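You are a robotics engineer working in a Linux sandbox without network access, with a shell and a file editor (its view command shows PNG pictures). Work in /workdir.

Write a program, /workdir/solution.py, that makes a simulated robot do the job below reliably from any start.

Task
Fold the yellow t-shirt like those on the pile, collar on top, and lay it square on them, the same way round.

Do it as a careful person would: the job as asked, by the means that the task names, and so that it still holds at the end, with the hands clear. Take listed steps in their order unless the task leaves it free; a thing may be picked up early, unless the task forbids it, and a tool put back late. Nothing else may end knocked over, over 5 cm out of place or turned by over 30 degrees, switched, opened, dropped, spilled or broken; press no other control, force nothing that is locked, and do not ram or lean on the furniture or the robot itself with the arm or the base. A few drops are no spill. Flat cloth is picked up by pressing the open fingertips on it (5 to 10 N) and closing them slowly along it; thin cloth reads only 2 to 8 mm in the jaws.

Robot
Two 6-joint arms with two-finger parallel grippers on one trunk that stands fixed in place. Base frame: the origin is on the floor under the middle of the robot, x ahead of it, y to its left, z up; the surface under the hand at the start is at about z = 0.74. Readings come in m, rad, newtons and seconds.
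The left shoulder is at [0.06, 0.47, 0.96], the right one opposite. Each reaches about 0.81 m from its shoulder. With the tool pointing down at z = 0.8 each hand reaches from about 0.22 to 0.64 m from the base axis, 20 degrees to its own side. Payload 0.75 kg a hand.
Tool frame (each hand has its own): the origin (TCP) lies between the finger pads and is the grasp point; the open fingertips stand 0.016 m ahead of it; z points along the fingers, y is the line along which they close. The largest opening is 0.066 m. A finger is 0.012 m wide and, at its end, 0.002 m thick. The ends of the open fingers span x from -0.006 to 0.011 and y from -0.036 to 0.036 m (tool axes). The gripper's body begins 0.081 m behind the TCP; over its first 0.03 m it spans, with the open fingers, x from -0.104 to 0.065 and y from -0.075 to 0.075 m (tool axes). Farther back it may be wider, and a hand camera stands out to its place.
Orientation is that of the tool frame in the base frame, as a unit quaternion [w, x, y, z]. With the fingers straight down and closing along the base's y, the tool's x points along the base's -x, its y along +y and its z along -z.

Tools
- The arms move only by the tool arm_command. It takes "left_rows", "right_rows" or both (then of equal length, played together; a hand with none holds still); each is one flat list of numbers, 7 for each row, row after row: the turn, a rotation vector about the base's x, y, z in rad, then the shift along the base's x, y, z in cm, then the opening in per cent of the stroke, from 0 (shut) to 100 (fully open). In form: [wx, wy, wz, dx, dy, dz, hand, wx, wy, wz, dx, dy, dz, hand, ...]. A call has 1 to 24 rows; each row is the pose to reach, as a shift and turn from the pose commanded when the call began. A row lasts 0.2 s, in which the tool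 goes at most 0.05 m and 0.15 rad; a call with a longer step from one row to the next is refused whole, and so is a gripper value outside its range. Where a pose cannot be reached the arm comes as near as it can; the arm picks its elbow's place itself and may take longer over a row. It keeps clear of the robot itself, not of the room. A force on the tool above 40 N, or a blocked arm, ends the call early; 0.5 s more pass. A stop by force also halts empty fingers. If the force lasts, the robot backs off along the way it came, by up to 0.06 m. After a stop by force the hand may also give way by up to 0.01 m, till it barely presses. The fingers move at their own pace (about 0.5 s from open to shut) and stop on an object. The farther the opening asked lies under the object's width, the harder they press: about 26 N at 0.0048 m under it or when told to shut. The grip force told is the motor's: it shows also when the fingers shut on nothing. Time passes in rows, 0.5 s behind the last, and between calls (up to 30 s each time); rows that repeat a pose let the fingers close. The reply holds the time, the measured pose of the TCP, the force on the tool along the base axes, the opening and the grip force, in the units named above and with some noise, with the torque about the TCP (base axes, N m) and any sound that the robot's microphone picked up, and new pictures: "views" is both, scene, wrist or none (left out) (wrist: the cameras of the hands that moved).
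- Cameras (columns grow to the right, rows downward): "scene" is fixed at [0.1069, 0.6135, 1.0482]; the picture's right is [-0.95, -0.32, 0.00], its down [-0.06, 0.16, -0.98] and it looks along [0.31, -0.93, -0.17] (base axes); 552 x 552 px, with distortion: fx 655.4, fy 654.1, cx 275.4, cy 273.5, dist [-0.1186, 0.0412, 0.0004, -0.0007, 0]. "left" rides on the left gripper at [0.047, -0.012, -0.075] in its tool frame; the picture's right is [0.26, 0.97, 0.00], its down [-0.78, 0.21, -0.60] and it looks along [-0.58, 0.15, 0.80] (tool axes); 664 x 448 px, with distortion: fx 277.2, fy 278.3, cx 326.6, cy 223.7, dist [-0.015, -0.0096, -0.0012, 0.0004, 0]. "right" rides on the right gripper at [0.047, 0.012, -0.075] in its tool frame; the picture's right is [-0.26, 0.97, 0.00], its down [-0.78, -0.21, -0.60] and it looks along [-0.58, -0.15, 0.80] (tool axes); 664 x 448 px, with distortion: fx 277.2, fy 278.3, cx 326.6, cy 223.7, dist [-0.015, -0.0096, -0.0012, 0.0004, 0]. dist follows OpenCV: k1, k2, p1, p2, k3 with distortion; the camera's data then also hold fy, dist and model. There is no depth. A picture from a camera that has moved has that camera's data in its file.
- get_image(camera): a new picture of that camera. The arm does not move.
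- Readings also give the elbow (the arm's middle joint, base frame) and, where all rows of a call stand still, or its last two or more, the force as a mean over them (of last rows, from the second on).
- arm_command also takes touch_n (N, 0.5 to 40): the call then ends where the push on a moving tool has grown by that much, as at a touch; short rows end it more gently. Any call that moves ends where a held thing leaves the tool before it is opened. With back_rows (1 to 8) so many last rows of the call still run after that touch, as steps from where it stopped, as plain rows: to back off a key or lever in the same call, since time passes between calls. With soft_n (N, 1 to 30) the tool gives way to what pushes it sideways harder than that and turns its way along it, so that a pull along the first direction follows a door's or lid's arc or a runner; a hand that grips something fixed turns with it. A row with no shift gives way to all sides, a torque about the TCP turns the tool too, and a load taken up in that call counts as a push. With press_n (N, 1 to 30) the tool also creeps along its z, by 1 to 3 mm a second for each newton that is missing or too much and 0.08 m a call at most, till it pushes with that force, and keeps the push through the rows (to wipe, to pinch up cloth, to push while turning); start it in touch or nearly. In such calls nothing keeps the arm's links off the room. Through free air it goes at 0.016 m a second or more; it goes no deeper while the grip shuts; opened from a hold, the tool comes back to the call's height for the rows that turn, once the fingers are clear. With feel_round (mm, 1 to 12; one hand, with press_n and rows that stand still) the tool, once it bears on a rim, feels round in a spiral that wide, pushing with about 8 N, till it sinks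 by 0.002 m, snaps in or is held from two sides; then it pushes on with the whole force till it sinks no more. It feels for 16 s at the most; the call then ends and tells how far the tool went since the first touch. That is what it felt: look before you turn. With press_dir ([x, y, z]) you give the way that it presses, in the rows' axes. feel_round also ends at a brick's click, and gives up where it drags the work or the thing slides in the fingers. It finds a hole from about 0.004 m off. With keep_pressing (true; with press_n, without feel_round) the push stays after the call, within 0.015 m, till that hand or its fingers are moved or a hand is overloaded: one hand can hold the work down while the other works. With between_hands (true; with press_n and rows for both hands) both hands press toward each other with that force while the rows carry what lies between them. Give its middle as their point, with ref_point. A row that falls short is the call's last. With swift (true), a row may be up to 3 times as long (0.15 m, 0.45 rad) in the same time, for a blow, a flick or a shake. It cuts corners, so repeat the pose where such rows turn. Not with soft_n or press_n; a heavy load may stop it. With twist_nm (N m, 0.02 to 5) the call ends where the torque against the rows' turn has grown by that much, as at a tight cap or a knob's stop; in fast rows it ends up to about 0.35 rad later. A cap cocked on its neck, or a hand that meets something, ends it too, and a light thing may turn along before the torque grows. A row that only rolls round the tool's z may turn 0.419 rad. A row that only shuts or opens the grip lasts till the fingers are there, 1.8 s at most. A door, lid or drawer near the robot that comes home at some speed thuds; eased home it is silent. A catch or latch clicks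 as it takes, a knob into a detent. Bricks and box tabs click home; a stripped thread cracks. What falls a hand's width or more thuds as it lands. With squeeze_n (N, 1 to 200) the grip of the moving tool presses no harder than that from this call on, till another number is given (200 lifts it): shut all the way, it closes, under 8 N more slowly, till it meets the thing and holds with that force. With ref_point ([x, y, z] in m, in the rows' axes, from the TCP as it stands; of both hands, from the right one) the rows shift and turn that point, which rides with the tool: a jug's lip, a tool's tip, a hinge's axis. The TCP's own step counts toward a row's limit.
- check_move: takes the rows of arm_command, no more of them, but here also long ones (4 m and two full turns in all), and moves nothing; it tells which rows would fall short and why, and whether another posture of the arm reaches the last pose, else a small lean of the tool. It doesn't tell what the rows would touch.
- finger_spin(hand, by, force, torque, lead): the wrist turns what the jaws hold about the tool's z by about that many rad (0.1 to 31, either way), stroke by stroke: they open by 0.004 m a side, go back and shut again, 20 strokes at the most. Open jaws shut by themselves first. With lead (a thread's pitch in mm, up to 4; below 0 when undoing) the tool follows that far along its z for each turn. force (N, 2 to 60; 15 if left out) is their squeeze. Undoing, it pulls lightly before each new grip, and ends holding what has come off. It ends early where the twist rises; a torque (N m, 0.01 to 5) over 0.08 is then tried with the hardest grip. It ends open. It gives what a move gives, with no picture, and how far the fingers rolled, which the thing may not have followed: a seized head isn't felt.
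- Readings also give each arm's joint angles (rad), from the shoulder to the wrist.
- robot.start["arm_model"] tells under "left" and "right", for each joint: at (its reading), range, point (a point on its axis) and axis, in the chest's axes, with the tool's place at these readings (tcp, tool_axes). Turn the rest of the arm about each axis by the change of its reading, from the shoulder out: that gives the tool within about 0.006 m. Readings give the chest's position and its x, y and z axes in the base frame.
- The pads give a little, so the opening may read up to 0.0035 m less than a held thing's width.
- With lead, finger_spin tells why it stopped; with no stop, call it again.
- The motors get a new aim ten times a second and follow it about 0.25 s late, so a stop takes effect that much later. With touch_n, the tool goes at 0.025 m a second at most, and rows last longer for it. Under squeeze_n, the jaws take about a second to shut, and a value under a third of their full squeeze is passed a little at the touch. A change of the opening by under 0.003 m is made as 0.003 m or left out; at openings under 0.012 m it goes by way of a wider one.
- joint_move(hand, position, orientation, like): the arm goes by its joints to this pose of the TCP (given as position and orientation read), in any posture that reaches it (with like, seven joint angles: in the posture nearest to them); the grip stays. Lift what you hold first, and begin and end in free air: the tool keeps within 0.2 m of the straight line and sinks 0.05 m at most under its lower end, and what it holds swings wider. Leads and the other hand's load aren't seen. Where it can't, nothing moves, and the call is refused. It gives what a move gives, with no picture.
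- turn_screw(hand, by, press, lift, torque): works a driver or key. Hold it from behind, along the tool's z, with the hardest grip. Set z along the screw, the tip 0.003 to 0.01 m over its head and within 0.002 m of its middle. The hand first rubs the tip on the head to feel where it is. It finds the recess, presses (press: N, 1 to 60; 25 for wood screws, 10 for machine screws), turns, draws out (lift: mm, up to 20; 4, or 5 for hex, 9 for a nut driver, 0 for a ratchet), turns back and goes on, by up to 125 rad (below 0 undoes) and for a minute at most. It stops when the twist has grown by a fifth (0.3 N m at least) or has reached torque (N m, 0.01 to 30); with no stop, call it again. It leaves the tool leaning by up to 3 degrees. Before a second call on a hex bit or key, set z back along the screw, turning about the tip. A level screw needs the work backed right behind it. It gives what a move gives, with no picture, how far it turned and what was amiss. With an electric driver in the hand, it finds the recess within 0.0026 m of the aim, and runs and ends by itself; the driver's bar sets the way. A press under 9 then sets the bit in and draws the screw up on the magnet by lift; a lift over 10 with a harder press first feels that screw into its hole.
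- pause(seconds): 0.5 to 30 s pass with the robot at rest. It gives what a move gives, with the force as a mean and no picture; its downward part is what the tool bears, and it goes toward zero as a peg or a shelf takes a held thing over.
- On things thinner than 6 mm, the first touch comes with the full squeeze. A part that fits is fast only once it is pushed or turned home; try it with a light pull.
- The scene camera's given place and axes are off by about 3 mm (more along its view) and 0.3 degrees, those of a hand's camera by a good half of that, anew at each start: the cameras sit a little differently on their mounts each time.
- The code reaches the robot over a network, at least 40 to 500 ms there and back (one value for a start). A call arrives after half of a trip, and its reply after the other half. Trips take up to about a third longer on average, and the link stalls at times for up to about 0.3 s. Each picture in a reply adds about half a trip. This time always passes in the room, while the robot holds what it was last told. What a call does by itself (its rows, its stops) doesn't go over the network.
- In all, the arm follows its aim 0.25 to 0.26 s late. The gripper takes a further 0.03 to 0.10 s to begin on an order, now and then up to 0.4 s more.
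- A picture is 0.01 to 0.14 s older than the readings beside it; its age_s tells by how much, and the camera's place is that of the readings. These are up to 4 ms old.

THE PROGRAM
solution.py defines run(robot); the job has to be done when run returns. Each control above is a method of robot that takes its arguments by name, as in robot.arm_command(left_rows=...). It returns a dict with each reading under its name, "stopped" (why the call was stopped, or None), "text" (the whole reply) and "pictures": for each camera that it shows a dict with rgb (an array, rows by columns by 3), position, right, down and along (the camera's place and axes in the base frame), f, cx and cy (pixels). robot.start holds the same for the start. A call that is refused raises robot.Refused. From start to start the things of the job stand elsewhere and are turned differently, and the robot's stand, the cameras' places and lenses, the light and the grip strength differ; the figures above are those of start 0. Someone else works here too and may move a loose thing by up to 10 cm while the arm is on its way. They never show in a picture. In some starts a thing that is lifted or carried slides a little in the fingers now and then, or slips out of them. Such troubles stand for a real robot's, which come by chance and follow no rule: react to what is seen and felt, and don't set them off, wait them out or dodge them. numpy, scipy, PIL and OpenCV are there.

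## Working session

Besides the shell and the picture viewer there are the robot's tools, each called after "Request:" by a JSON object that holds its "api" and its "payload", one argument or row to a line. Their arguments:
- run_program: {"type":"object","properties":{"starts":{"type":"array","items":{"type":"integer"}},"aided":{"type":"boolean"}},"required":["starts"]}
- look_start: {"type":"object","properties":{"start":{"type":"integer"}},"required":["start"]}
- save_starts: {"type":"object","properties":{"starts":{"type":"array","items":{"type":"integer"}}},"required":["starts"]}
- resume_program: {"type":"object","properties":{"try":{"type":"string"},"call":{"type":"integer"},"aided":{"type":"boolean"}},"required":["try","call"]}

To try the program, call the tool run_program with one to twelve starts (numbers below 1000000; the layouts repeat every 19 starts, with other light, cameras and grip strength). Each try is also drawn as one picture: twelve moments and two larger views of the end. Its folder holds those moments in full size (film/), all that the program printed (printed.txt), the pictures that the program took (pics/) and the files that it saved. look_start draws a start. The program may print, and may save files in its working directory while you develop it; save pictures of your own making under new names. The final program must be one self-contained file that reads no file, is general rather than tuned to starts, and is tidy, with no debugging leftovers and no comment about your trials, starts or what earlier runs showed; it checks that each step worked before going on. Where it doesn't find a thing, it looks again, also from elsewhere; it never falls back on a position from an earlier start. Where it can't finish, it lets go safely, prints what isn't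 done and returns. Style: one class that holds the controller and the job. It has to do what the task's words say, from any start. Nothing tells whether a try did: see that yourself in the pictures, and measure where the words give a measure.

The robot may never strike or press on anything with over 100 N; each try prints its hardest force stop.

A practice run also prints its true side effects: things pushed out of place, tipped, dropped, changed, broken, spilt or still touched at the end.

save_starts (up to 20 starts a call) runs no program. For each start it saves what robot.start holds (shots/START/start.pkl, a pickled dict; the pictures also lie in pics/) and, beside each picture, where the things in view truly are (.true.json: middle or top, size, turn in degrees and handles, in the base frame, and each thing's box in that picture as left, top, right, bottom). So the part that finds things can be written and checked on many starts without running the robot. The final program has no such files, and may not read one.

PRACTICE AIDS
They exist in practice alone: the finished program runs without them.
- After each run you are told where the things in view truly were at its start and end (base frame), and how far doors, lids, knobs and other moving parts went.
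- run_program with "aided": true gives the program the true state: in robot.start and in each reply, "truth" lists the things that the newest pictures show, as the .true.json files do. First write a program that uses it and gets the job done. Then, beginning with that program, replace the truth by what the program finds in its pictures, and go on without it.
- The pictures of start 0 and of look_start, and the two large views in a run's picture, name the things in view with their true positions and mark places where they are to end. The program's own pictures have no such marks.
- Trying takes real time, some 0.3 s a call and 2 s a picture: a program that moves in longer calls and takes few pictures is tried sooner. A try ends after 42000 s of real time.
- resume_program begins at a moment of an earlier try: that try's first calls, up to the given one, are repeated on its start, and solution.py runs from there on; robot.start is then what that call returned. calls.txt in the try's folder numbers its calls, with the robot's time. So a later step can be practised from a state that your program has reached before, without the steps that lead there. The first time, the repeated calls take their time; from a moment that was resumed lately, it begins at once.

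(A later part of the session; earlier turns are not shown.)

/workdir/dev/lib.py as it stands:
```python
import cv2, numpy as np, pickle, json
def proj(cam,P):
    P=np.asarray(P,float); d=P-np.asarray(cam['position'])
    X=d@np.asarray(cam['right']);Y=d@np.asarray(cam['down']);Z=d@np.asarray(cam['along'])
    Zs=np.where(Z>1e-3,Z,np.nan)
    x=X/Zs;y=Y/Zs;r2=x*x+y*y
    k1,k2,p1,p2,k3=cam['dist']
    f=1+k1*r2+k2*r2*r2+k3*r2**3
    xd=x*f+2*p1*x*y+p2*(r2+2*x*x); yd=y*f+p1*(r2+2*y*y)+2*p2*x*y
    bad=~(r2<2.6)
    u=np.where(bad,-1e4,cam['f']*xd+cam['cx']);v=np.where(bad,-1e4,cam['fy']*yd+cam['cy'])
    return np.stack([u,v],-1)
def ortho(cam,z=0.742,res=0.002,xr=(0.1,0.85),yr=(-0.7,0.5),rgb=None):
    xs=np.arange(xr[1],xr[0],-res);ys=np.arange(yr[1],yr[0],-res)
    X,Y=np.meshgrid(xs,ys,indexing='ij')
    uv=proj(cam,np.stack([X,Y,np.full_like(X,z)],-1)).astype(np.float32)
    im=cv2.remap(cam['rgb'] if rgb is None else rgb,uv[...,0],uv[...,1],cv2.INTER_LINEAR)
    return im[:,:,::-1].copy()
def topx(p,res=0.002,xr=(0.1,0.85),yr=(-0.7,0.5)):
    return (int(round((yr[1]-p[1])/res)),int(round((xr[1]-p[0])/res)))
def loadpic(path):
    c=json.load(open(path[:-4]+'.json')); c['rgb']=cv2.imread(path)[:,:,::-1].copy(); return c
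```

View /workdir/dev/s1.png

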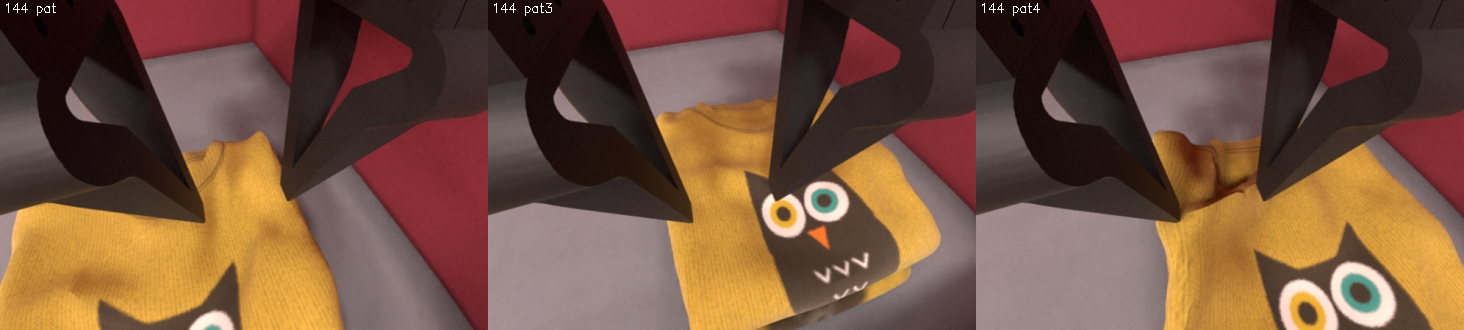

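View /workdir/dev/s.png

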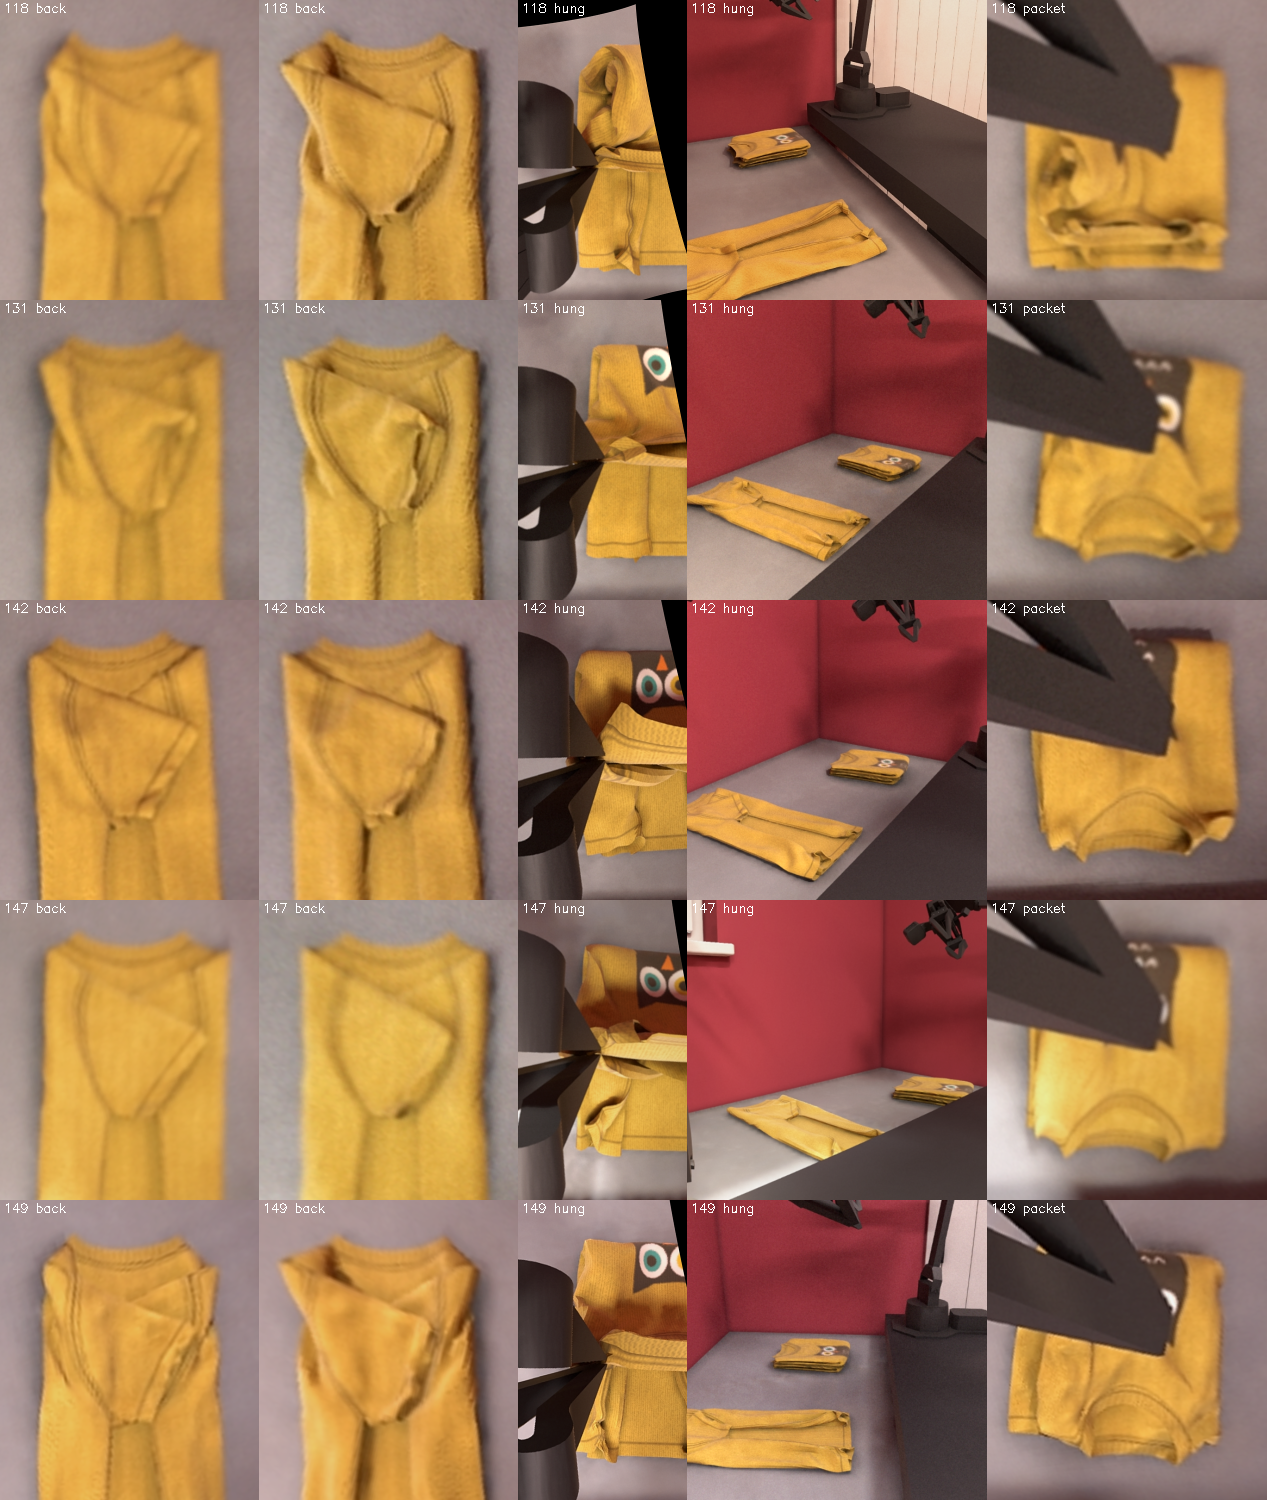

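```bash
cd /workdir; export OMP_NUM_THREADS=1; python3 dev/cal_view.py '026_*,027_*,035_*' 200 side2:right:.47,.73,-.16,.13 /6; for r in runs/026_* runs/027_* runs/035_*; do echo -n "${r: -3} "; grep -h "^side\|^pinch[12] " $r/notes.txt | sed 's/ t=[0-9]*//; s/ None//; s/0\././g' | tr '\n' ' ' | cut -c1-200; echo; done
```

```text
114 pinch1 [.0034,.0022] side1 [.275,-.021,1.97] [.247,.249,.248,.328,.263] pinch2 [.0036,.0029] side2 [.275,-.021,1.97] [.18,.173,.174,.174,.178] 

115 pinch1 [.0038,.0027] side1 [.273,-.02,2.203] [.248,.248,.247,.329,.267] pinch2 [.0038,.0025] side2 [.273,-.02,2.203] [.175,.175,.176,.178,.183] 

116 pinch1 [.0034,.0029] side1 [.276,-.02,2.318] [.258,.251,.248,.324,.257] pinch2 [.0046,.0025] side2 [.276,-.02,2.318] [.182,.176,.174,.173,.173] 

117 pinch1 [.0046,.0025] side1 [.273,-.021,1.591] [.243,.239,.242,.324,.264] pinch2 [.0035,.0029] side2 [.273,-.021,1.591] [.179,.167,.17,.172,.181] 

118 pinch1 [.0048,.003] side1 [.277,-.016,1.499] [.255,.254,.251,.329,.268] pinch2 [.0051,.0041] side2 [.277,-.016,1.499] [.184,.183,.177,.175,.17] 

119 pinch1 [.0058,.0024] side1 [.279,-.015,1.68] [.256,.253,.249,.33,.268] pinch2 [.005,.0034] side2 [.279,-.015,1.68] [.18,.177,.178,.179,.18] 

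120 pinch1 [.0053,.0018] side1 [.273,-.024,2.169] [.254,.252,.25,.328,.269] pinch2 [.0038,.0045] side2 [.273,-.024,2.169] [.178,.175,.176,.176,.181] 

121 pinch1 [.0047,.0019] side1 [.277,-.019,2.219] [.249,.244,.249,.33,.263] pinch2 [.0043,.0028] side2 [.277,-.019,2.219] [.176,.169,.173,.17,.181] 

122 pinch1 [.0043,.0029] side1 [.266,-.008,-.601] [.236,.245,.248,.325,.265] pinch2 [.0049,.0029] side2 [.266,-.008,-.601] [.182,.187,.185,.178,.177] 

123 pinch1 [.0046,.0019] side1 [.275,-.018,1.569] [.254,.253,.253,.33,.269] pinch2 [.0036,.0035] side2 [.275,-.018,1.569] [.174,.176,.176,.173,.175] 

124 pinch1 [.0052,.0022] side1 [.277,-.02,2.408] [.253,.252,.248,.328,.27] pinch2 [.0033,.0037] side2 [.277,-.02,2.408] [.179,.18,.178,.176,.18] 

125 pinch1 [.0059,.0022] side1 [.272,-.021,1.678] [.238,.235,.238,.324,.255] pinch2 [.0044,.003] side2 [.272,-.021,1.678] [.173,.163,.166,.167,.17] 

126 pinch1 [.0034,.0019] side1 [.271,-.017,.863] [.253,.251,.249,.328,.267] pinch2 [.005,.004] side2 [.271,-.017,.863] [.186,.18,.178,.177,.184] 

127 pinch1 [.0038,.0042] side1 [.269,-.017,1.219] [.243,.242,.245,.325,.262] pinch2 [.0038,.0035] side2 [.269,-.017,1.219] [.163,.168,.174,.175,.182] 

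128 pinch1 [.0049,.0031] side1 [.269,-.017,.877] [.237,.238,.239,.319,.261] pinch2 [.0049,.0032] side2 [.269,-.017,.877] [.174,.173,.173,.169,.177] 

129 pinch1 [.0047,.0037] side1 [.27,-.012,.296] [.242,.238,.241,.324,.256] pinch2 [.0047,.0031] side2 [.27,-.012,.296] [.182,.177,.176,.168,.18] 

130 pinch1 [.004,.0014] side1 [.277,-.024,2.458] [.255,.252,.25,.329,.267] pinch2 [.005,.004] side2 [.277,-.024,2.458] [.174,.173,.173,.168,.178] 

131 pinch1 [.0034,.0022] side1 [.277,-.02,1.62] [.253,.252,.251,.329,.263] pinch2 [.0039,.0031] side2 [.277,-.02,1.62] [.174,.171,.175,.166,.175] 

132 pinch1 [.0046,.0026] side1 [.274,-.023,2.605] [.247,.244,.239,.323,.269] pinch2 [.005,.004] side2 [.274,-.023,2.605] [.18,.177,.172,.176,.184] 

133 pinch1 [.0047,.002] side1 [.275,-.022,2.503] [.251,.249,.243,.325,.265] pinch2 [.0051,.0031] side2 [.275,-.022,2.503] [.176,.172,.162,.162,.18] 

134 pinch1 [.0045,.0016] side1 [.276,-.021,1.965] [.247,.249,.246,.327,.263] pinch2 [.0035,.0026] side2 [.276,-.021,1.965] [.177,.177,.175,.174,.179] 

135 pinch1 [.0036,.0021] side1 [.274,-.021,2.857] [.251,.249,.248,.33,.266] pinch2 [.0036,.0027] side2 [.274,-.021,2.857] [.183,.183,.181,.181,.182] 

136 pinch1 [.0046,.0026] side1 [.272,-.025,2.513] [.234,.24,.238,.323,.26] pinch2 [.0037,.0032] side2 [.272,-.025,2.513] [.175,.17,.173,.175,.18] 

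137 pinch1 [.0045,.003] side1 [.271,-.022,1.641] [.24,.239,.239,.322,.256] pinch2 [.0035,.0032] side2 [.271,-.022,1.641] [.177,.17,.167,.163,.174] 

138 pinch1 [.0043,.002] side1 [.277,-.022,1.785] [.238,.241,.24,.323,.262] pinch2 [.0034,.0031] side2 [.277,-.022,1.785] [.166,.167,.169,.172,.182] 

139 pinch1 [.0053,.0027] side1 [.271,-.022,2.048] [.235,.236,.237,.317,.257] pinch2 [.005,.0034] side2 [.271,-.022,2.048] [.171,.169,.17,.17,.185] 

140 pinch1 [.0046,.0023] side1 [.276,-.02,2.502] [.239,.248,.246,.33,.264] pinch2 [.0046,.0027] side2 [.276,-.02,2.502] [.174,.178,.174,.176,.179] 

141 pinch1 [.0043,.0031] side1 [.272,-.017,1.186] [.249,.248,.247,.329,.261] pinch2 [.0051,.0027] side2 [.272,-.017,1.186] [.178,.18,.176,.175,.177] 

142 pinch1 [.0034,.0021] side1 [.278,-.02,2.404] [.255,.251,.251,.329,.266] pinch2 [.0047,.004] side2 [.278,-.02,2.404] [.186,.178,.179,.175,.173] 

143 pinch1 [.0034,.002] side1 [.271,-.006,.088] [.235,.247,.244,.326,.265] pinch2 [.0036,.0025] side2 [.271,-.006,.088] [.183,.187,.18,.178,.177] 

144 pinch1 [.0041,.0019] side1 [.276,-.019,1.589] [.238,.242,.242,.326,.255] pinch2 [.0052,.0037] side2 [.276,-.019,1.589] [.168,.169,.169,.173,.175] 

145 pinch1 [.0058,.0018] side1 [.274,-.028,3.845] [.251,.245,.243,.327,.267] pinch2 [.004,.0029] side2 [.274,-.028,3.845] [.173,.171,.168,.169,.169] 

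146 pinch1 [.0036,.0017] side1 [.274,-.035,4.66] [.252,.249,.247,.328,.254] pinch2 [.0048,.0038] side2 [.274,-.035,4.66] [.179,.176,.177,.178,.18] 

147 pinch1 [.0047,.003] side1 [.27,-.013,.436] [.233,.241,.244,.325,.266] pinch2 [.004,.003] side2 [.27,-.013,.436] [.178,.181,.18,.179,.181] 

148 pinch1 [.0048,.0045] side1 [.277,-.018,1.941] [.251,.249,.241,.329,.273] pinch2 [.0057,.0036] side2 [.277,-.018,1.941] [.181,.177,.17,.17,.184] 

149 pinch1 [.0038,.0026] side1 [.274,-.028,3.178] [.239,.242,.242,.321,.259] pinch2 [.0054,.0038] side2 [.274,-.028,3.178] [.19,.182,.175,.168,.169] 
```

View /workdir/dev/s.png

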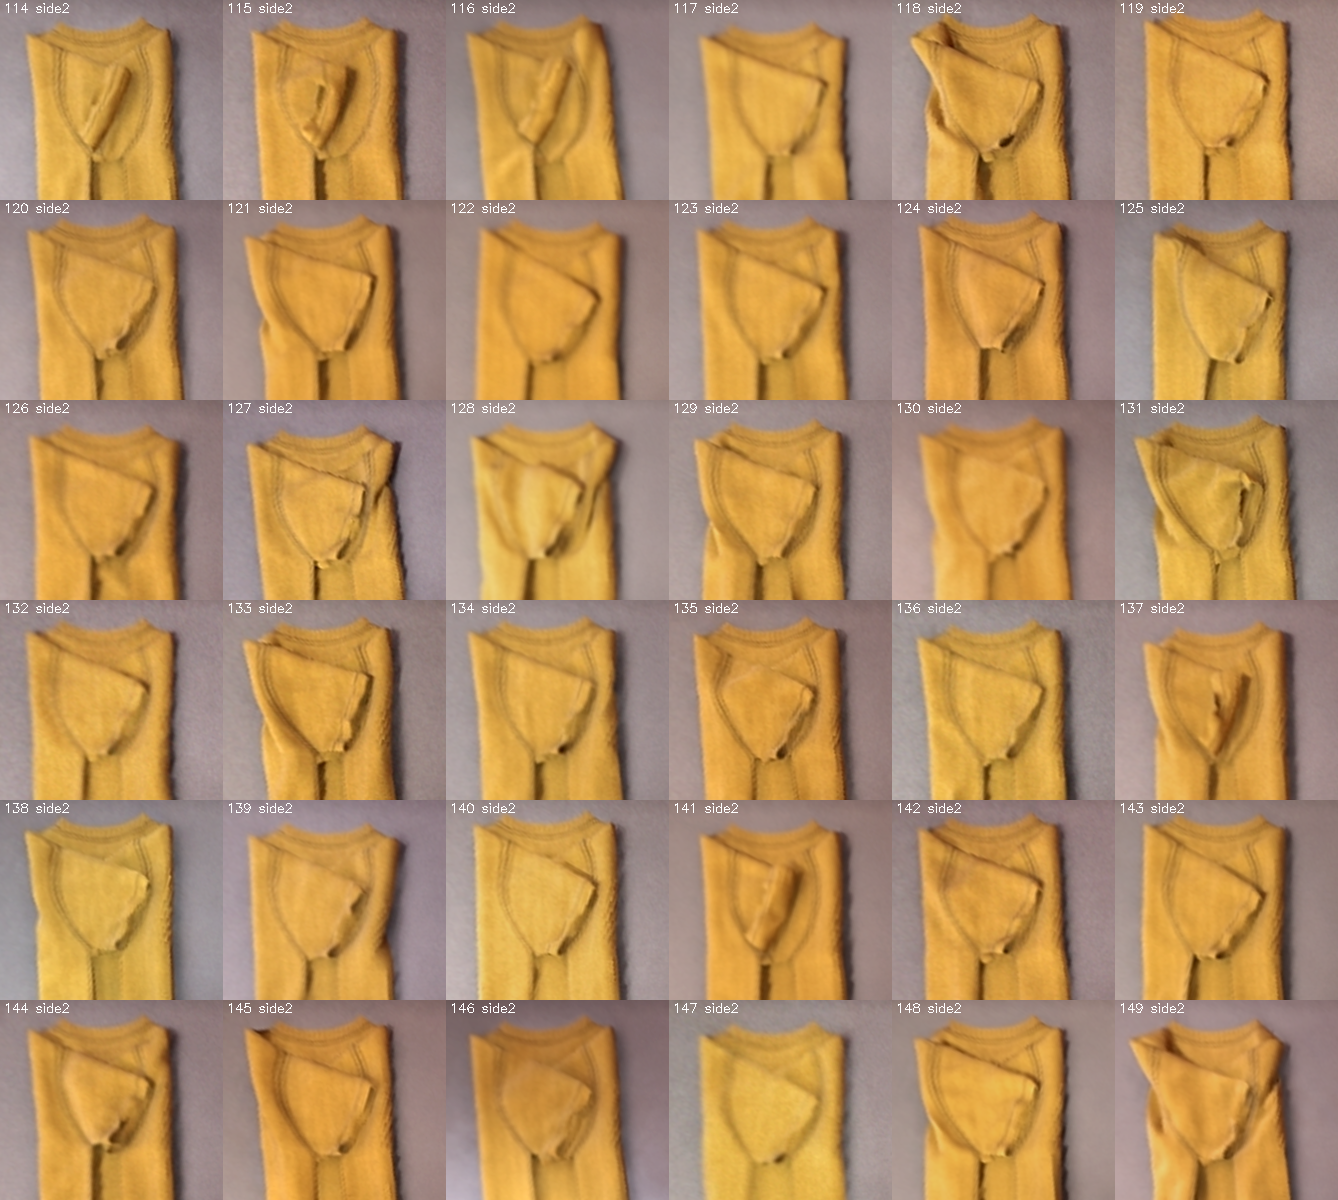

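```bash
cd /workdir; ls; ls dev | head -100; wc dev/core.py; cat dev/core.py | sed -n 1,420p
```

```text
__pycache__
dev
pics
runs
shots
solution.py
start0
base.py
bench.py
build.sh
cal.pkl
cal.py
cal2.py
cal3.pkl
cal3.py
cal4.pkl
cal4.py
cal_view.py
cmp.py
core.py
core_013.py
core_014.py
core_015.py
core_016.py
core_017.py
core_020.py
core_021.py
core_022.py
core_023.py
core_024.py
core_025.py
core_026.py
core_027.py
core_035.py
e1.py
e2.py
e3.py
e4.py
e5.py
e6.py
e7.py
e8.py
fingers.py
judge.py
kin.py
lib.py
m_left.png
m_right.png
m_scene.png
margin.py
mock.py
mock.sh
mock2.py
mont.py
o.png
o1.py
over.py
s.png
s1.png
s2.png
s3.png
score.py
seg1.py
sheet.py
stack.py
stages.py
t1.py
t10.py
t11.py
t12.py
t13.py
t14.py
t15.py
t16.py
t2.py
t3.py
t4.py
t5.py
t6.py
t7.py
t8.py
t9.py
viewsearch.py
vs2.py
vs3.py
wrap.py
zoom.py
 1077  6826 59799 dev/core.py
"""Folds the T-shirt that lies face down on the table and lays it on the pile of folded ones.

The hand cameras are first calibrated on the outline of the flat shirt. Both hands then fold in
the two sides and fold the shoulders down onto the hem, which brings the collar on top. The right
hand turns the packet the pile's way round, lifts it by its side and lays it on the pile.
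"""
import re
from contextlib import suppress
from types import SimpleNamespace

import cv2
import numpy as np

HANDS = ("left", "right")
SIDE = {"left": 1, "right": -1}
OTHER = {"left": "right", "right": "left"}
UP = np.array([0.0, 0.0, 1.0])
STAY = (None, None, None)


def turn(vector):
    """Rotation matrix of a rotation vector."""
    return cv2.Rodrigues(np.asarray(vector, float))[0]


def turn_between(start, end):
    """Rotation vector that takes one orientation to another."""
    return cv2.Rodrigues(end @ start.T)[0].ravel()


def heading(degrees):
    """Unit vector in the table's plane."""
    return np.array([np.cos(np.radians(degrees)), np.sin(np.radians(degrees))])


def bearing(vector):
    return np.degrees(np.arctan2(vector[1], vector[0]))


def wrap(degrees, period=360):
    return (degrees + period / 2) % period - period / 2


def tilt(lean, toward):
    """Rotation that leans downward fingers by so many degrees toward a bearing."""
    x, y = heading(toward)
    return turn(np.radians(lean) * np.array([y, -x, 0.0]))


def down(yaw):
    """Fingers straight down; at yaw 0 they close along y, at 90 along x."""
    return turn(np.radians(yaw) * UP) @ np.diag([-1.0, 1.0, -1.0])


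def to_table(frame, points):
    """From a frame (x, y, bearing), with u along and v to the left, to the base frame."""
    c, s = heading(frame[2])
    return np.asarray(points, float) @ np.array([[c, s], [-s, c]]) + frame[:2]


def to_frame(frame, points):
    c, s = heading(frame[2])
    return (np.asarray(points, float) - frame[:2]) @ np.array([[c, -s], [s, c]])


def hull(points):
    return cv2.convexHull(points.astype(np.float32))[:, 0]


def extents(points, bearings):
    """How far the points reach toward each bearing."""
    return (points @ heading(bearings)).max(0)


class Trouble(Exception):
    """A step has gone wrong."""


class ShirtFolder:
    # The robot, in m.
    WRIST = 0.2             # from the wrist to the TCP
    FOREARM = 0.299
    REACH = 0.58            # from the shoulder to the wrist, with the elbow still bent
    TIP = 0.016             # from the TCP to the fingertips
    STROKE = 0.066
    # The corners of a finger in the tool's axes, with y counted from its pad.
    FINGER = np.array([[x, y, z] for z, xs, ys in ((0.018, (-0.006, 0.013), (-0.003, 0.004)),
                                                   (-0.04, (-0.016, 0.024), (-0.002, 0.032)),
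                                                   (-0.07, (-0.020, 0.028), (-0.002, 0.038)))
                       for x in xs for y in ys])
    # Poses from which the open fingers hide little: x, y, z, yaw, lean and its bearing.
    VIEWS = {"table": {"left": (0.259, 0.238, 1.2, -10, 41, -131), "right": (0.267, -0.3, 1.151, 11, 45, 130)},
             "near": {"left": (0.27, 0.2, 0.87, -40, 0, 0), "right": (0.27, -0.22, 0.87, 40, 0, 0)},
             "pile": {"left": (0.38, 0.2, 1.22, -12, 58, -117), "right": (0.36, -0.357, 1.23, -69, 52, 98)}}
    # The map of the table: its corner and cell size in m, and its cells along x and y.
    MAP_CORNER, CELL, MAP_SHAPE = np.array([0.1, -0.75]), 0.001, (750, 1200)
    # Half a T-shirt of length 1, as a first guess: hem, armpit, cuff, cuff, shoulder, neck, nape.
    T_SHIRT = np.array([[0.0, 0.37], [0.6, 0.37], [0.56, 0.47], [0.77, 0.56], [0.88, 0.4], [1.0, 0.12], [0.97, 0.05]])
    HEM, CUFF_LOW, CUFF_HIGH, NECK = 0, 2, 3, 5
    TRIES = 3
    # How a view is shifted when a look from its own place has failed, in m.
    OFFSETS = ((0, 0), (-0.04, -0.04), (-0.04, 0.04))
    # Where things are to lie so that the hands reach them clear of the robot's body, in m.
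    FLAT_PLACE = np.array([0.276, 0.0, 0.0])
    COLLAR_X = 0.612
    PACKET_X = 0.31
    # How far in from its edges the cloth is pinched, in m; pairs are along and across the shirt.
    CUFF_BITE = 0.032
    CORNER_BITE = (0.025, 0.02)
    SHOULDER_BITE = (0.027, 0.016)
    PACKET_BITES = (0.058, 0.065, 0.072)
    WIDE = (0.007, 0.008)   # how much too wide the side folds are aimed, at the hem and at the sleeve
    TAUT = 0.006            # how far each hand draws its shoulder outward
    ROLLS = (0.11, 0.15)    # how high the shoulders are carried over the strip, at first and if it slides along
    PUSH = 0.1              # how far the half-rolled strip is pushed away from the robot's body
    LAP = 0.016             # how far beyond the hem the shoulders are aimed
    ALONG = 0.019
    SCOOP = 16
    LEAN = 6
    FORCE = 9
    BOTH_HALVES = 0.0062    # the least that the jaws read when they hold all layers of a packet
    CREEP = 0.01            # how far a packet's upper half creeps over the lower one when it is drawn along
    # Where the shirt is patted down on the pile, from its middle, in m.
    PATS = ((0.015, -0.055), (-0.05, -0.055), (-0.05, 0.055), (0.015, 0.055))

    def __init__(self, robot):
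        self.robot = robot
        self.reading = dict(robot.start)
        self.table = 0.74
        self.arms = {hand: self.read_model(hand) for hand in HANDS}
        self.errors = {hand: np.zeros(12) for hand in HANDS}
        self.sent, self.aim = {}, {}
        for hand in HANDS:
            self.resync(hand)
            self.aim[hand] = (*self.sent[hand], 100.0)
        self.shape = self.frame = self.cloth = self.yellow = None
        self.pile = self.folded = self.fit = None
        self.bites = list(self.PACKET_BITES)
        self.wary = True

    # ------------------------------------------------------------------ kinematics

    def read_model(self, hand):
        model = self.reading["arm_model"][hand]
        chest, axes = np.array(self.reading["chest position"]), np.array(self.reading["chest axes"])
        used = np.linalg.norm(model["axis"], axis=1) > 0.5
        spin = np.array(model["axis"])[used] @ axes
        return SimpleNamespace(used=used, at=np.array(model["at"])[used], range=np.array(model["range"])[used],
                               points=np.array(model["point"])[used] @ axes + chest,
                               axes=spin / np.linalg.norm(spin, axis=1, keepdims=True),
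                               tcp=np.array(model["tcp"]) @ axes + chest,
                               tool=axes.T @ np.array(model["tool_axes"]).T)

    def joints(self, hand):
        return np.array(self.reading[hand + "_joint angles"])[self.arms[hand].used]

    def forward(self, hand, joints):
        """The TCP, the tool's axes and the Jacobian at these joint angles."""
        arm = self.arms[hand]
        rotation, shift, points, axes = np.eye(3), np.zeros(3), [], []
        for point, axis, angle in zip(arm.points, arm.axes, joints - arm.at):
            points.append(rotation @ point + shift)
            axes.append(rotation @ axis)
            step = turn(axis * angle)
            shift = shift + rotation @ (point - step @ point)
            rotation = rotation @ step
        tcp = rotation @ arm.tcp + shift
        return tcp, rotation @ arm.tool, np.hstack([np.cross(axes, tcp - points), self.WRIST * np.array(axes)]).T

    def inverse(self, hand, position, rotation, joints):
        """The joint angles for a pose, from nearby ones."""
        for _ in range(8):
            tcp, tool, jacobian = self.forward(hand, joints)
            miss = np.r_[position - tcp, self.WRIST * turn_between(tool, rotation)]
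            if np.linalg.norm(miss) < 0.001:
                break
            step = np.linalg.solve(jacobian.T @ jacobian + 4e-4 * np.eye(6), jacobian.T @ miss)
            joints = np.clip(joints + step, *self.arms[hand].range.T)
        return joints

    def tool_error(self, hand, joints, errors):
        """How the tool is shifted and turned by errors of the joints and of the arm's place."""
        tcp, tool, _ = self.forward(hand, joints)
        true_tcp, true_tool, _ = self.forward(hand, joints + errors[:6])
        return true_tcp - tcp + errors[6:9], true_tool @ tool.T

    def read_pose(self, hand):
        w, *vector = self.reading[hand + "_orientation"]
        size = np.linalg.norm(vector)
        return np.array(self.reading[hand + "_position"]), turn(np.array(vector) * 2 * np.arctan2(size, w) / size)

    def true_pose(self, hand):
        position, rotation = self.read_pose(hand)
        shift, twist = self.tool_error(hand, self.joints(hand), self.errors[hand])
        return position + shift, twist @ rotation

    def reaches(self, hand, place, height, rotation):
        """Whether the elbow stays bent and the upper arm short of its lowest."""
        arm = self.arms[hand]
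        elbow = turn(arm.axes[1] * (arm.range[1, 1] - 0.06 - arm.at[1])) @ (arm.points[2] - arm.points[1])
        wrist = self.above(place, height, rotation) - self.WRIST * rotation[:, 2] - arm.points[1]
        return (np.linalg.norm(wrist) < self.REACH and
                np.hypot(np.hypot(*wrist[:2]) - np.hypot(*elbow[:2]), wrist[2] - elbow[2]) < self.FOREARM)

    def pose(self, hand, place, height, rotation, opening):
        """A waypoint for the fingertips, the tool leaned away from the shoulder as far as the reach needs."""
        outward = bearing(place - self.arms[hand].points[1][:2])
        for lean in range(60):
            leaned = tilt(lean, outward) @ rotation
            if self.reaches(hand, place, height, leaned):
                return self.above(place, height, leaned), leaned, opening
        raise Trouble(f"the {hand} hand can't reach {np.round(place, 2)}")

    def level(self, hand, place, yaw):
        """An orientation that reaches a place on the table with both fingertips at one height."""
        for lean in sorted(range(-45, 46), key=abs):
            if self.reaches(hand, place, 0.005, tilt(lean, yaw) @ down(yaw)):
                return tilt(lean, yaw) @ down(yaw)
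        raise Trouble(f"the {hand} hand can't reach the cloth at {np.round(place, 2)}")

    def above(self, place, height, rotation):
        """The TCP's position when the fingertips stand so high over a place on the table."""
        return np.r_[place, self.table + height] - self.TIP * rotation[:, 2]

    # ------------------------------------------------------------------ motion

    def resync(self, hand):
        self.sent[hand] = self.read_pose(hand)

    def move(self, paths, step=0.045, rows=1, hold=0, **options):
        """Takes the hands together through waypoints (position, orientation, opening; None keeps it)."""
        ways = {hand: [] for hand in paths}
        for waypoints in zip(*paths.values()):
            starts = [self.aim[hand] for hand in paths]
            ends = [[old if new is None else new for old, new in zip(*pair)] for pair in zip(starts, waypoints)]
            count = max(rows, *(int(np.ceil(max(np.linalg.norm(end[0] - start[0]) / step,
                                                np.linalg.norm(turn_between(start[1], end[1])) / 0.135)))
                                for start, end in zip(starts, ends)))
            for hand, start, end in zip(paths, starts, ends):
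                for part in np.linspace(0, 1, count + 1)[1:]:
                    ways[hand].append((start[0] + part * (end[0] - start[0]),
                                       turn(part * turn_between(start[1], end[1])) @ start[1],
                                       start[2] + part * (end[2] - start[2])))
                self.aim[hand] = tuple(end)
        ways = {hand: way + way[-1:] * hold for hand, way in ways.items()}
        while all(ways.values()):
            batch = {hand: self.commands(hand, way[:24]) for hand, way in ways.items()}
            last = len(next(iter(ways.values()))) <= 24
            self.aim.update({hand: way[:24][-1] for hand, way in ways.items()})
            short = self.send(batch, {k: v for k, v in options.items() if k != "views" or last})
            ways = {hand: way[short or 24:] for hand, way in ways.items()}

    def commands(self, hand, way):
        """The poses to command so that the tool truly takes this way, in steps the arm accepts."""
        joints, (last_position, last_rotation), result = self.joints(hand), self.sent[hand], []
        for position, rotation, opening in way:
            joints = self.inverse(hand, position, rotation, joints)
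            shift, twist = self.tool_error(hand, joints, -self.errors[hand])
            change, swing = position + shift - last_position, turn_between(last_rotation, twist @ rotation)
            last_position = last_position + change * min(1, 0.049 / max(np.linalg.norm(change), 1e-9))
            last_rotation = turn(swing * min(1, 0.148 / max(np.linalg.norm(swing), 1e-9))) @ last_rotation
            result.append((last_position, last_rotation, opening))
        return result

    def send(self, batch, options):
        rows = {hand + "_rows": [float(number) for position, rotation, opening in way for number in
                                 (*turn_between(self.sent[hand][1], rotation), *(100 * (position - self.sent[hand][0])),
                                  np.clip(opening, 0, 100))]
                for hand, way in batch.items()}
        reply = self.robot.arm_command(**rows, **options)
        self.reading.update(reply)
        short = re.search(r"out of reach.*?row (\d+)", reply["text"])
        for hand, way in batch.items():
            self.sent[hand] = way[-1][:2]
            if reply["stopped"] or short:
                self.resync(hand)
                self.aim[hand] = (*self.true_pose(hand), way[int(short[1]) - 1 if short else -1][2])
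            elif "press_n" in options:
                sunk = (self.read_pose(hand)[0][2] - 0.005 - self.sent[hand][0][2]) * UP
                self.sent[hand] = (self.sent[hand][0] + sunk, self.sent[hand][1])
                self.aim[hand] = (self.aim[hand][0] + sunk, *self.aim[hand][1:])
        if reply["stopped"]:
            raise Trouble(f"a move was cut short: {reply['stopped']}")
        return int(short[1]) if short else 0

    def tips(self, hand):
        """The place on the table under the fingertips."""
        position, rotation = self.true_pose(hand)
        return (position + self.TIP * rotation[:, 2])[:2]

    def settle(self, paths, **options):
        """Like move, but first takes up what the soft joints have left the tools short of."""
        for hand in paths:
            self.resync(hand)
        self.move(paths, **options)

    def view_pose(self, name, hand, offset=(0, 0)):
        x, y, z, yaw, lean, toward = self.VIEWS[name][hand]
        return np.array([x + offset[0], y + offset[1], z]), tilt(lean, toward) @ down(yaw), 100

    # ------------------------------------------------------------------ seeing

    def take(self, hand):
        """The hand's newest picture, with where it shows yellow and where the fingers leave it free."""
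        picture = self.reading["pictures"][hand]
        lens = np.array([[picture["f"], 0, picture["cx"]], [0, picture["fy"], picture["cy"]], [0, 0, 1]])
        rgb = cv2.undistort(picture["rgb"], lens, np.array(picture["dist"], float)).astype(np.float32)
        _, green, blue = cv2.split(cv2.GaussianBlur(rgb, (0, 0), 0.8))
        yellow = np.clip((green - blue) / np.minimum(green + blue + 10, 280) / 0.44, 0, 1) * (green > 18)
        view = SimpleNamespace(hand=hand, joints=self.joints(hand), lens=lens, grey=green, yellow=yellow,
                               position=np.array(picture["position"]),
                               axes=np.array([picture[axis] for axis in ("right", "down", "along")]))
        view.tcp, view.tool = self.read_pose(hand)
        view.free = np.zeros(green.shape, np.uint8)
        view.free[6:-6, 6:-6] = 1
        for side in (1, -1):
            finger = (self.FINGER + [0, self.reading[hand + "_grip_width"] / 2, 0]) * [1, side, 1]
            seen = (finger @ view.tool.T + view.tcp - view.position) @ view.axes.T
            pixels = seen[:, :2] / np.maximum(seen[:, 2:], 0.003) * lens.diagonal()[:2] + lens[:2, 2]
            cv2.fillConvexPoly(view.free, cv2.convexHull(pixels.astype(np.int32)), 0)
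        return view

    def look(self, name, offset=(0, 0)):
        self.move({hand: [self.view_pose(name, hand, offset)] for hand in HANDS}, hold=2, views="wrist")
        return [self.take(hand) for hand in HANDS]

    def camera(self, view, errors=None):
        """Where the camera truly stood, and its axes as rows."""
        errors = self.errors[view.hand] if errors is None else errors
        shift, twist = self.tool_error(view.hand, view.joints, errors)
        return view.tcp + shift + twist @ (view.position - view.tcp + view.tool @ errors[9:]), view.axes @ twist.T

    def from_above(self, view, image, height):
        """A picture redrawn on the map of the table as if all in it lay at this height."""
        position, axes = self.camera(view)
        corner = np.r_[self.MAP_CORNER, self.table + height] - position
        warp = view.lens @ axes @ np.array([[0, self.CELL, corner[0]], [self.CELL, 0, corner[1]], [0, 0, corner[2]]])
        flat = cv2.warpPerspective(image.astype(np.float32), warp, self.MAP_SHAPE[::-1],
                                   flags=cv2.INTER_LINEAR | cv2.WARP_INVERSE_MAP)
        rows, columns = np.ogrid[:self.MAP_SHAPE[0], :self.MAP_SHAPE[1]]
        return flat * (warp[2, 0] * columns + warp[2, 1] * rows + warp[2, 2] > 0.02)

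    def cloth_map(self, views, height):
        """The cells that all the views that see them show yellow, and the cells that are seen at all."""
        cloth, seen = np.ones(self.MAP_SHAPE, bool), np.zeros(self.MAP_SHAPE, bool)
        for view in views:
            free = self.from_above(view, view.free, height) > 0.99
            cloth &= (self.from_above(view, view.yellow, height) > 0.5) | ~free
            seen |= free
        return cloth & seen, seen

    def patches(self, cloth):
        """The outlines of the larger pieces in a map, in m, the largest first."""
        cloth = cv2.morphologyEx(cloth.astype(np.uint8), cv2.MORPH_OPEN, np.ones((9, 9), np.uint8))
        outlines = cv2.findContours(cloth, cv2.RETR_EXTERNAL, cv2.CHAIN_APPROX_NONE)[0]
        return [outline[:, 0, ::-1] * self.CELL + self.MAP_CORNER
                for outline in sorted(outlines, key=cv2.contourArea, reverse=True)
                if cv2.contourArea(outline) * self.CELL ** 2 > 0.008]

    def filled(self, outline):
        area = np.zeros(self.MAP_SHAPE, np.uint8)
        cv2.fillPoly(area, [np.round((outline - self.MAP_CORNER) / self.CELL).astype(np.int32)[:, ::-1]], 1)
        return area > 0

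    def edge_rays(self, view):
        """Rays, in the camera's axes, to points on the rim of the yellow and to points just outside them."""
        outlines = cv2.findContours((view.yellow > 0.5).astype(np.uint8), cv2.RETR_EXTERNAL, cv2.CHAIN_APPROX_NONE)[0]
        pixels = np.vstack([np.zeros((0, 2), int)] + [o[::6, 0] for o in outlines if cv2.contourArea(o) > 600])
        pixels = pixels[view.free[pixels[:, 1], pixels[:, 0]] > 0]
        at = (pixels[:, 1], pixels[:, 0])
        inward = np.c_[np.gradient(view.yellow, axis=1)[at], np.gradient(view.yellow, axis=0)[at]]
        steepness = np.linalg.norm(inward, axis=1, keepdims=True) + 1e-6
        pixels = pixels + inward / steepness * np.clip((0.5 - view.yellow[at][:, None]) / steepness, -1, 1)
        return [np.c_[some, np.ones(len(some))] @ np.linalg.inv(view.lens).T
                for some in (pixels, pixels - inward / steepness)]

    @staticmethod
    def outline(shape):
        return np.vstack([shape, shape[::-1] * [1, -1]])

    def off_outline(self, camera, rays, table, frame, shape):
        """How far, in pixels, each ray meets the table from the shirt's outline, and where in its frame."""
        position, axes = camera
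        rays = rays @ axes
        slope = np.maximum(-rays[:, 2], 0.05)
        depth = (position[2] - table) / slope
        points = to_frame(frame, position[:2] + depth[:, None] * rays[:, :2])
        corners = self.outline(shape)
        edges = np.roll(corners, -1, 0) - corners
        offsets = points[:, None] - corners
        offsets -= np.clip((offsets * edges).sum(2) / (edges ** 2).sum(1), 0, 1)[..., None] * edges
        nearest = (offsets ** 2).sum(2).argmin(1)
        offsets, edges = offsets[np.arange(len(points)), nearest], edges[nearest]
        outside = np.sign(edges[:, 0] * offsets[:, 1] - edges[:, 1] * offsets[:, 0])
        return outside * np.linalg.norm(offsets, axis=1) / depth * 277 * slope / np.linalg.norm(rays, axis=1), points

    @staticmethod
    def robust_fit(misses, usable, prior, size, scales):
        """Gauss-Newton on unknowns of about unit size; misses well beyond the shrinking scale have no pull."""
        values = np.zeros(size)
        for scale in scales:
            now = misses(values)
            pull = usable(values) / (1 + (now / scale) ** 2) / max(scale / 2, 1.5)
            weights = np.r_[pull, np.ones(len(prior(values)))]
            now = np.r_[now, prior(values)]
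            slopes = np.array([np.r_[misses(values + step), prior(values + step)] - now
                               for step in 1e-4 * np.eye(size)]).T / 1e-4
            values = values - np.linalg.lstsq(slopes * weights[:, None], now * weights, rcond=None)[0]
        return values

    def centred(self, shape, middle, angle):
        """The frame of a flat shirt with this middle and bearing; its origin lies on the hem."""
        moments = cv2.moments(self.outline(shape).astype(np.float32))
        return np.r_[middle - heading(angle) * moments["m10"] / moments["m00"], angle]

    def rough_frame(self, views, shape=None):
        """Lays a T-shirt over the largest yellow piece. Gives its frame, its shape and how well it covers."""
        pieces = self.patches(self.cloth_map(views, 0.002)[0])
        if not pieces:
            return None, shape, 0.0
```

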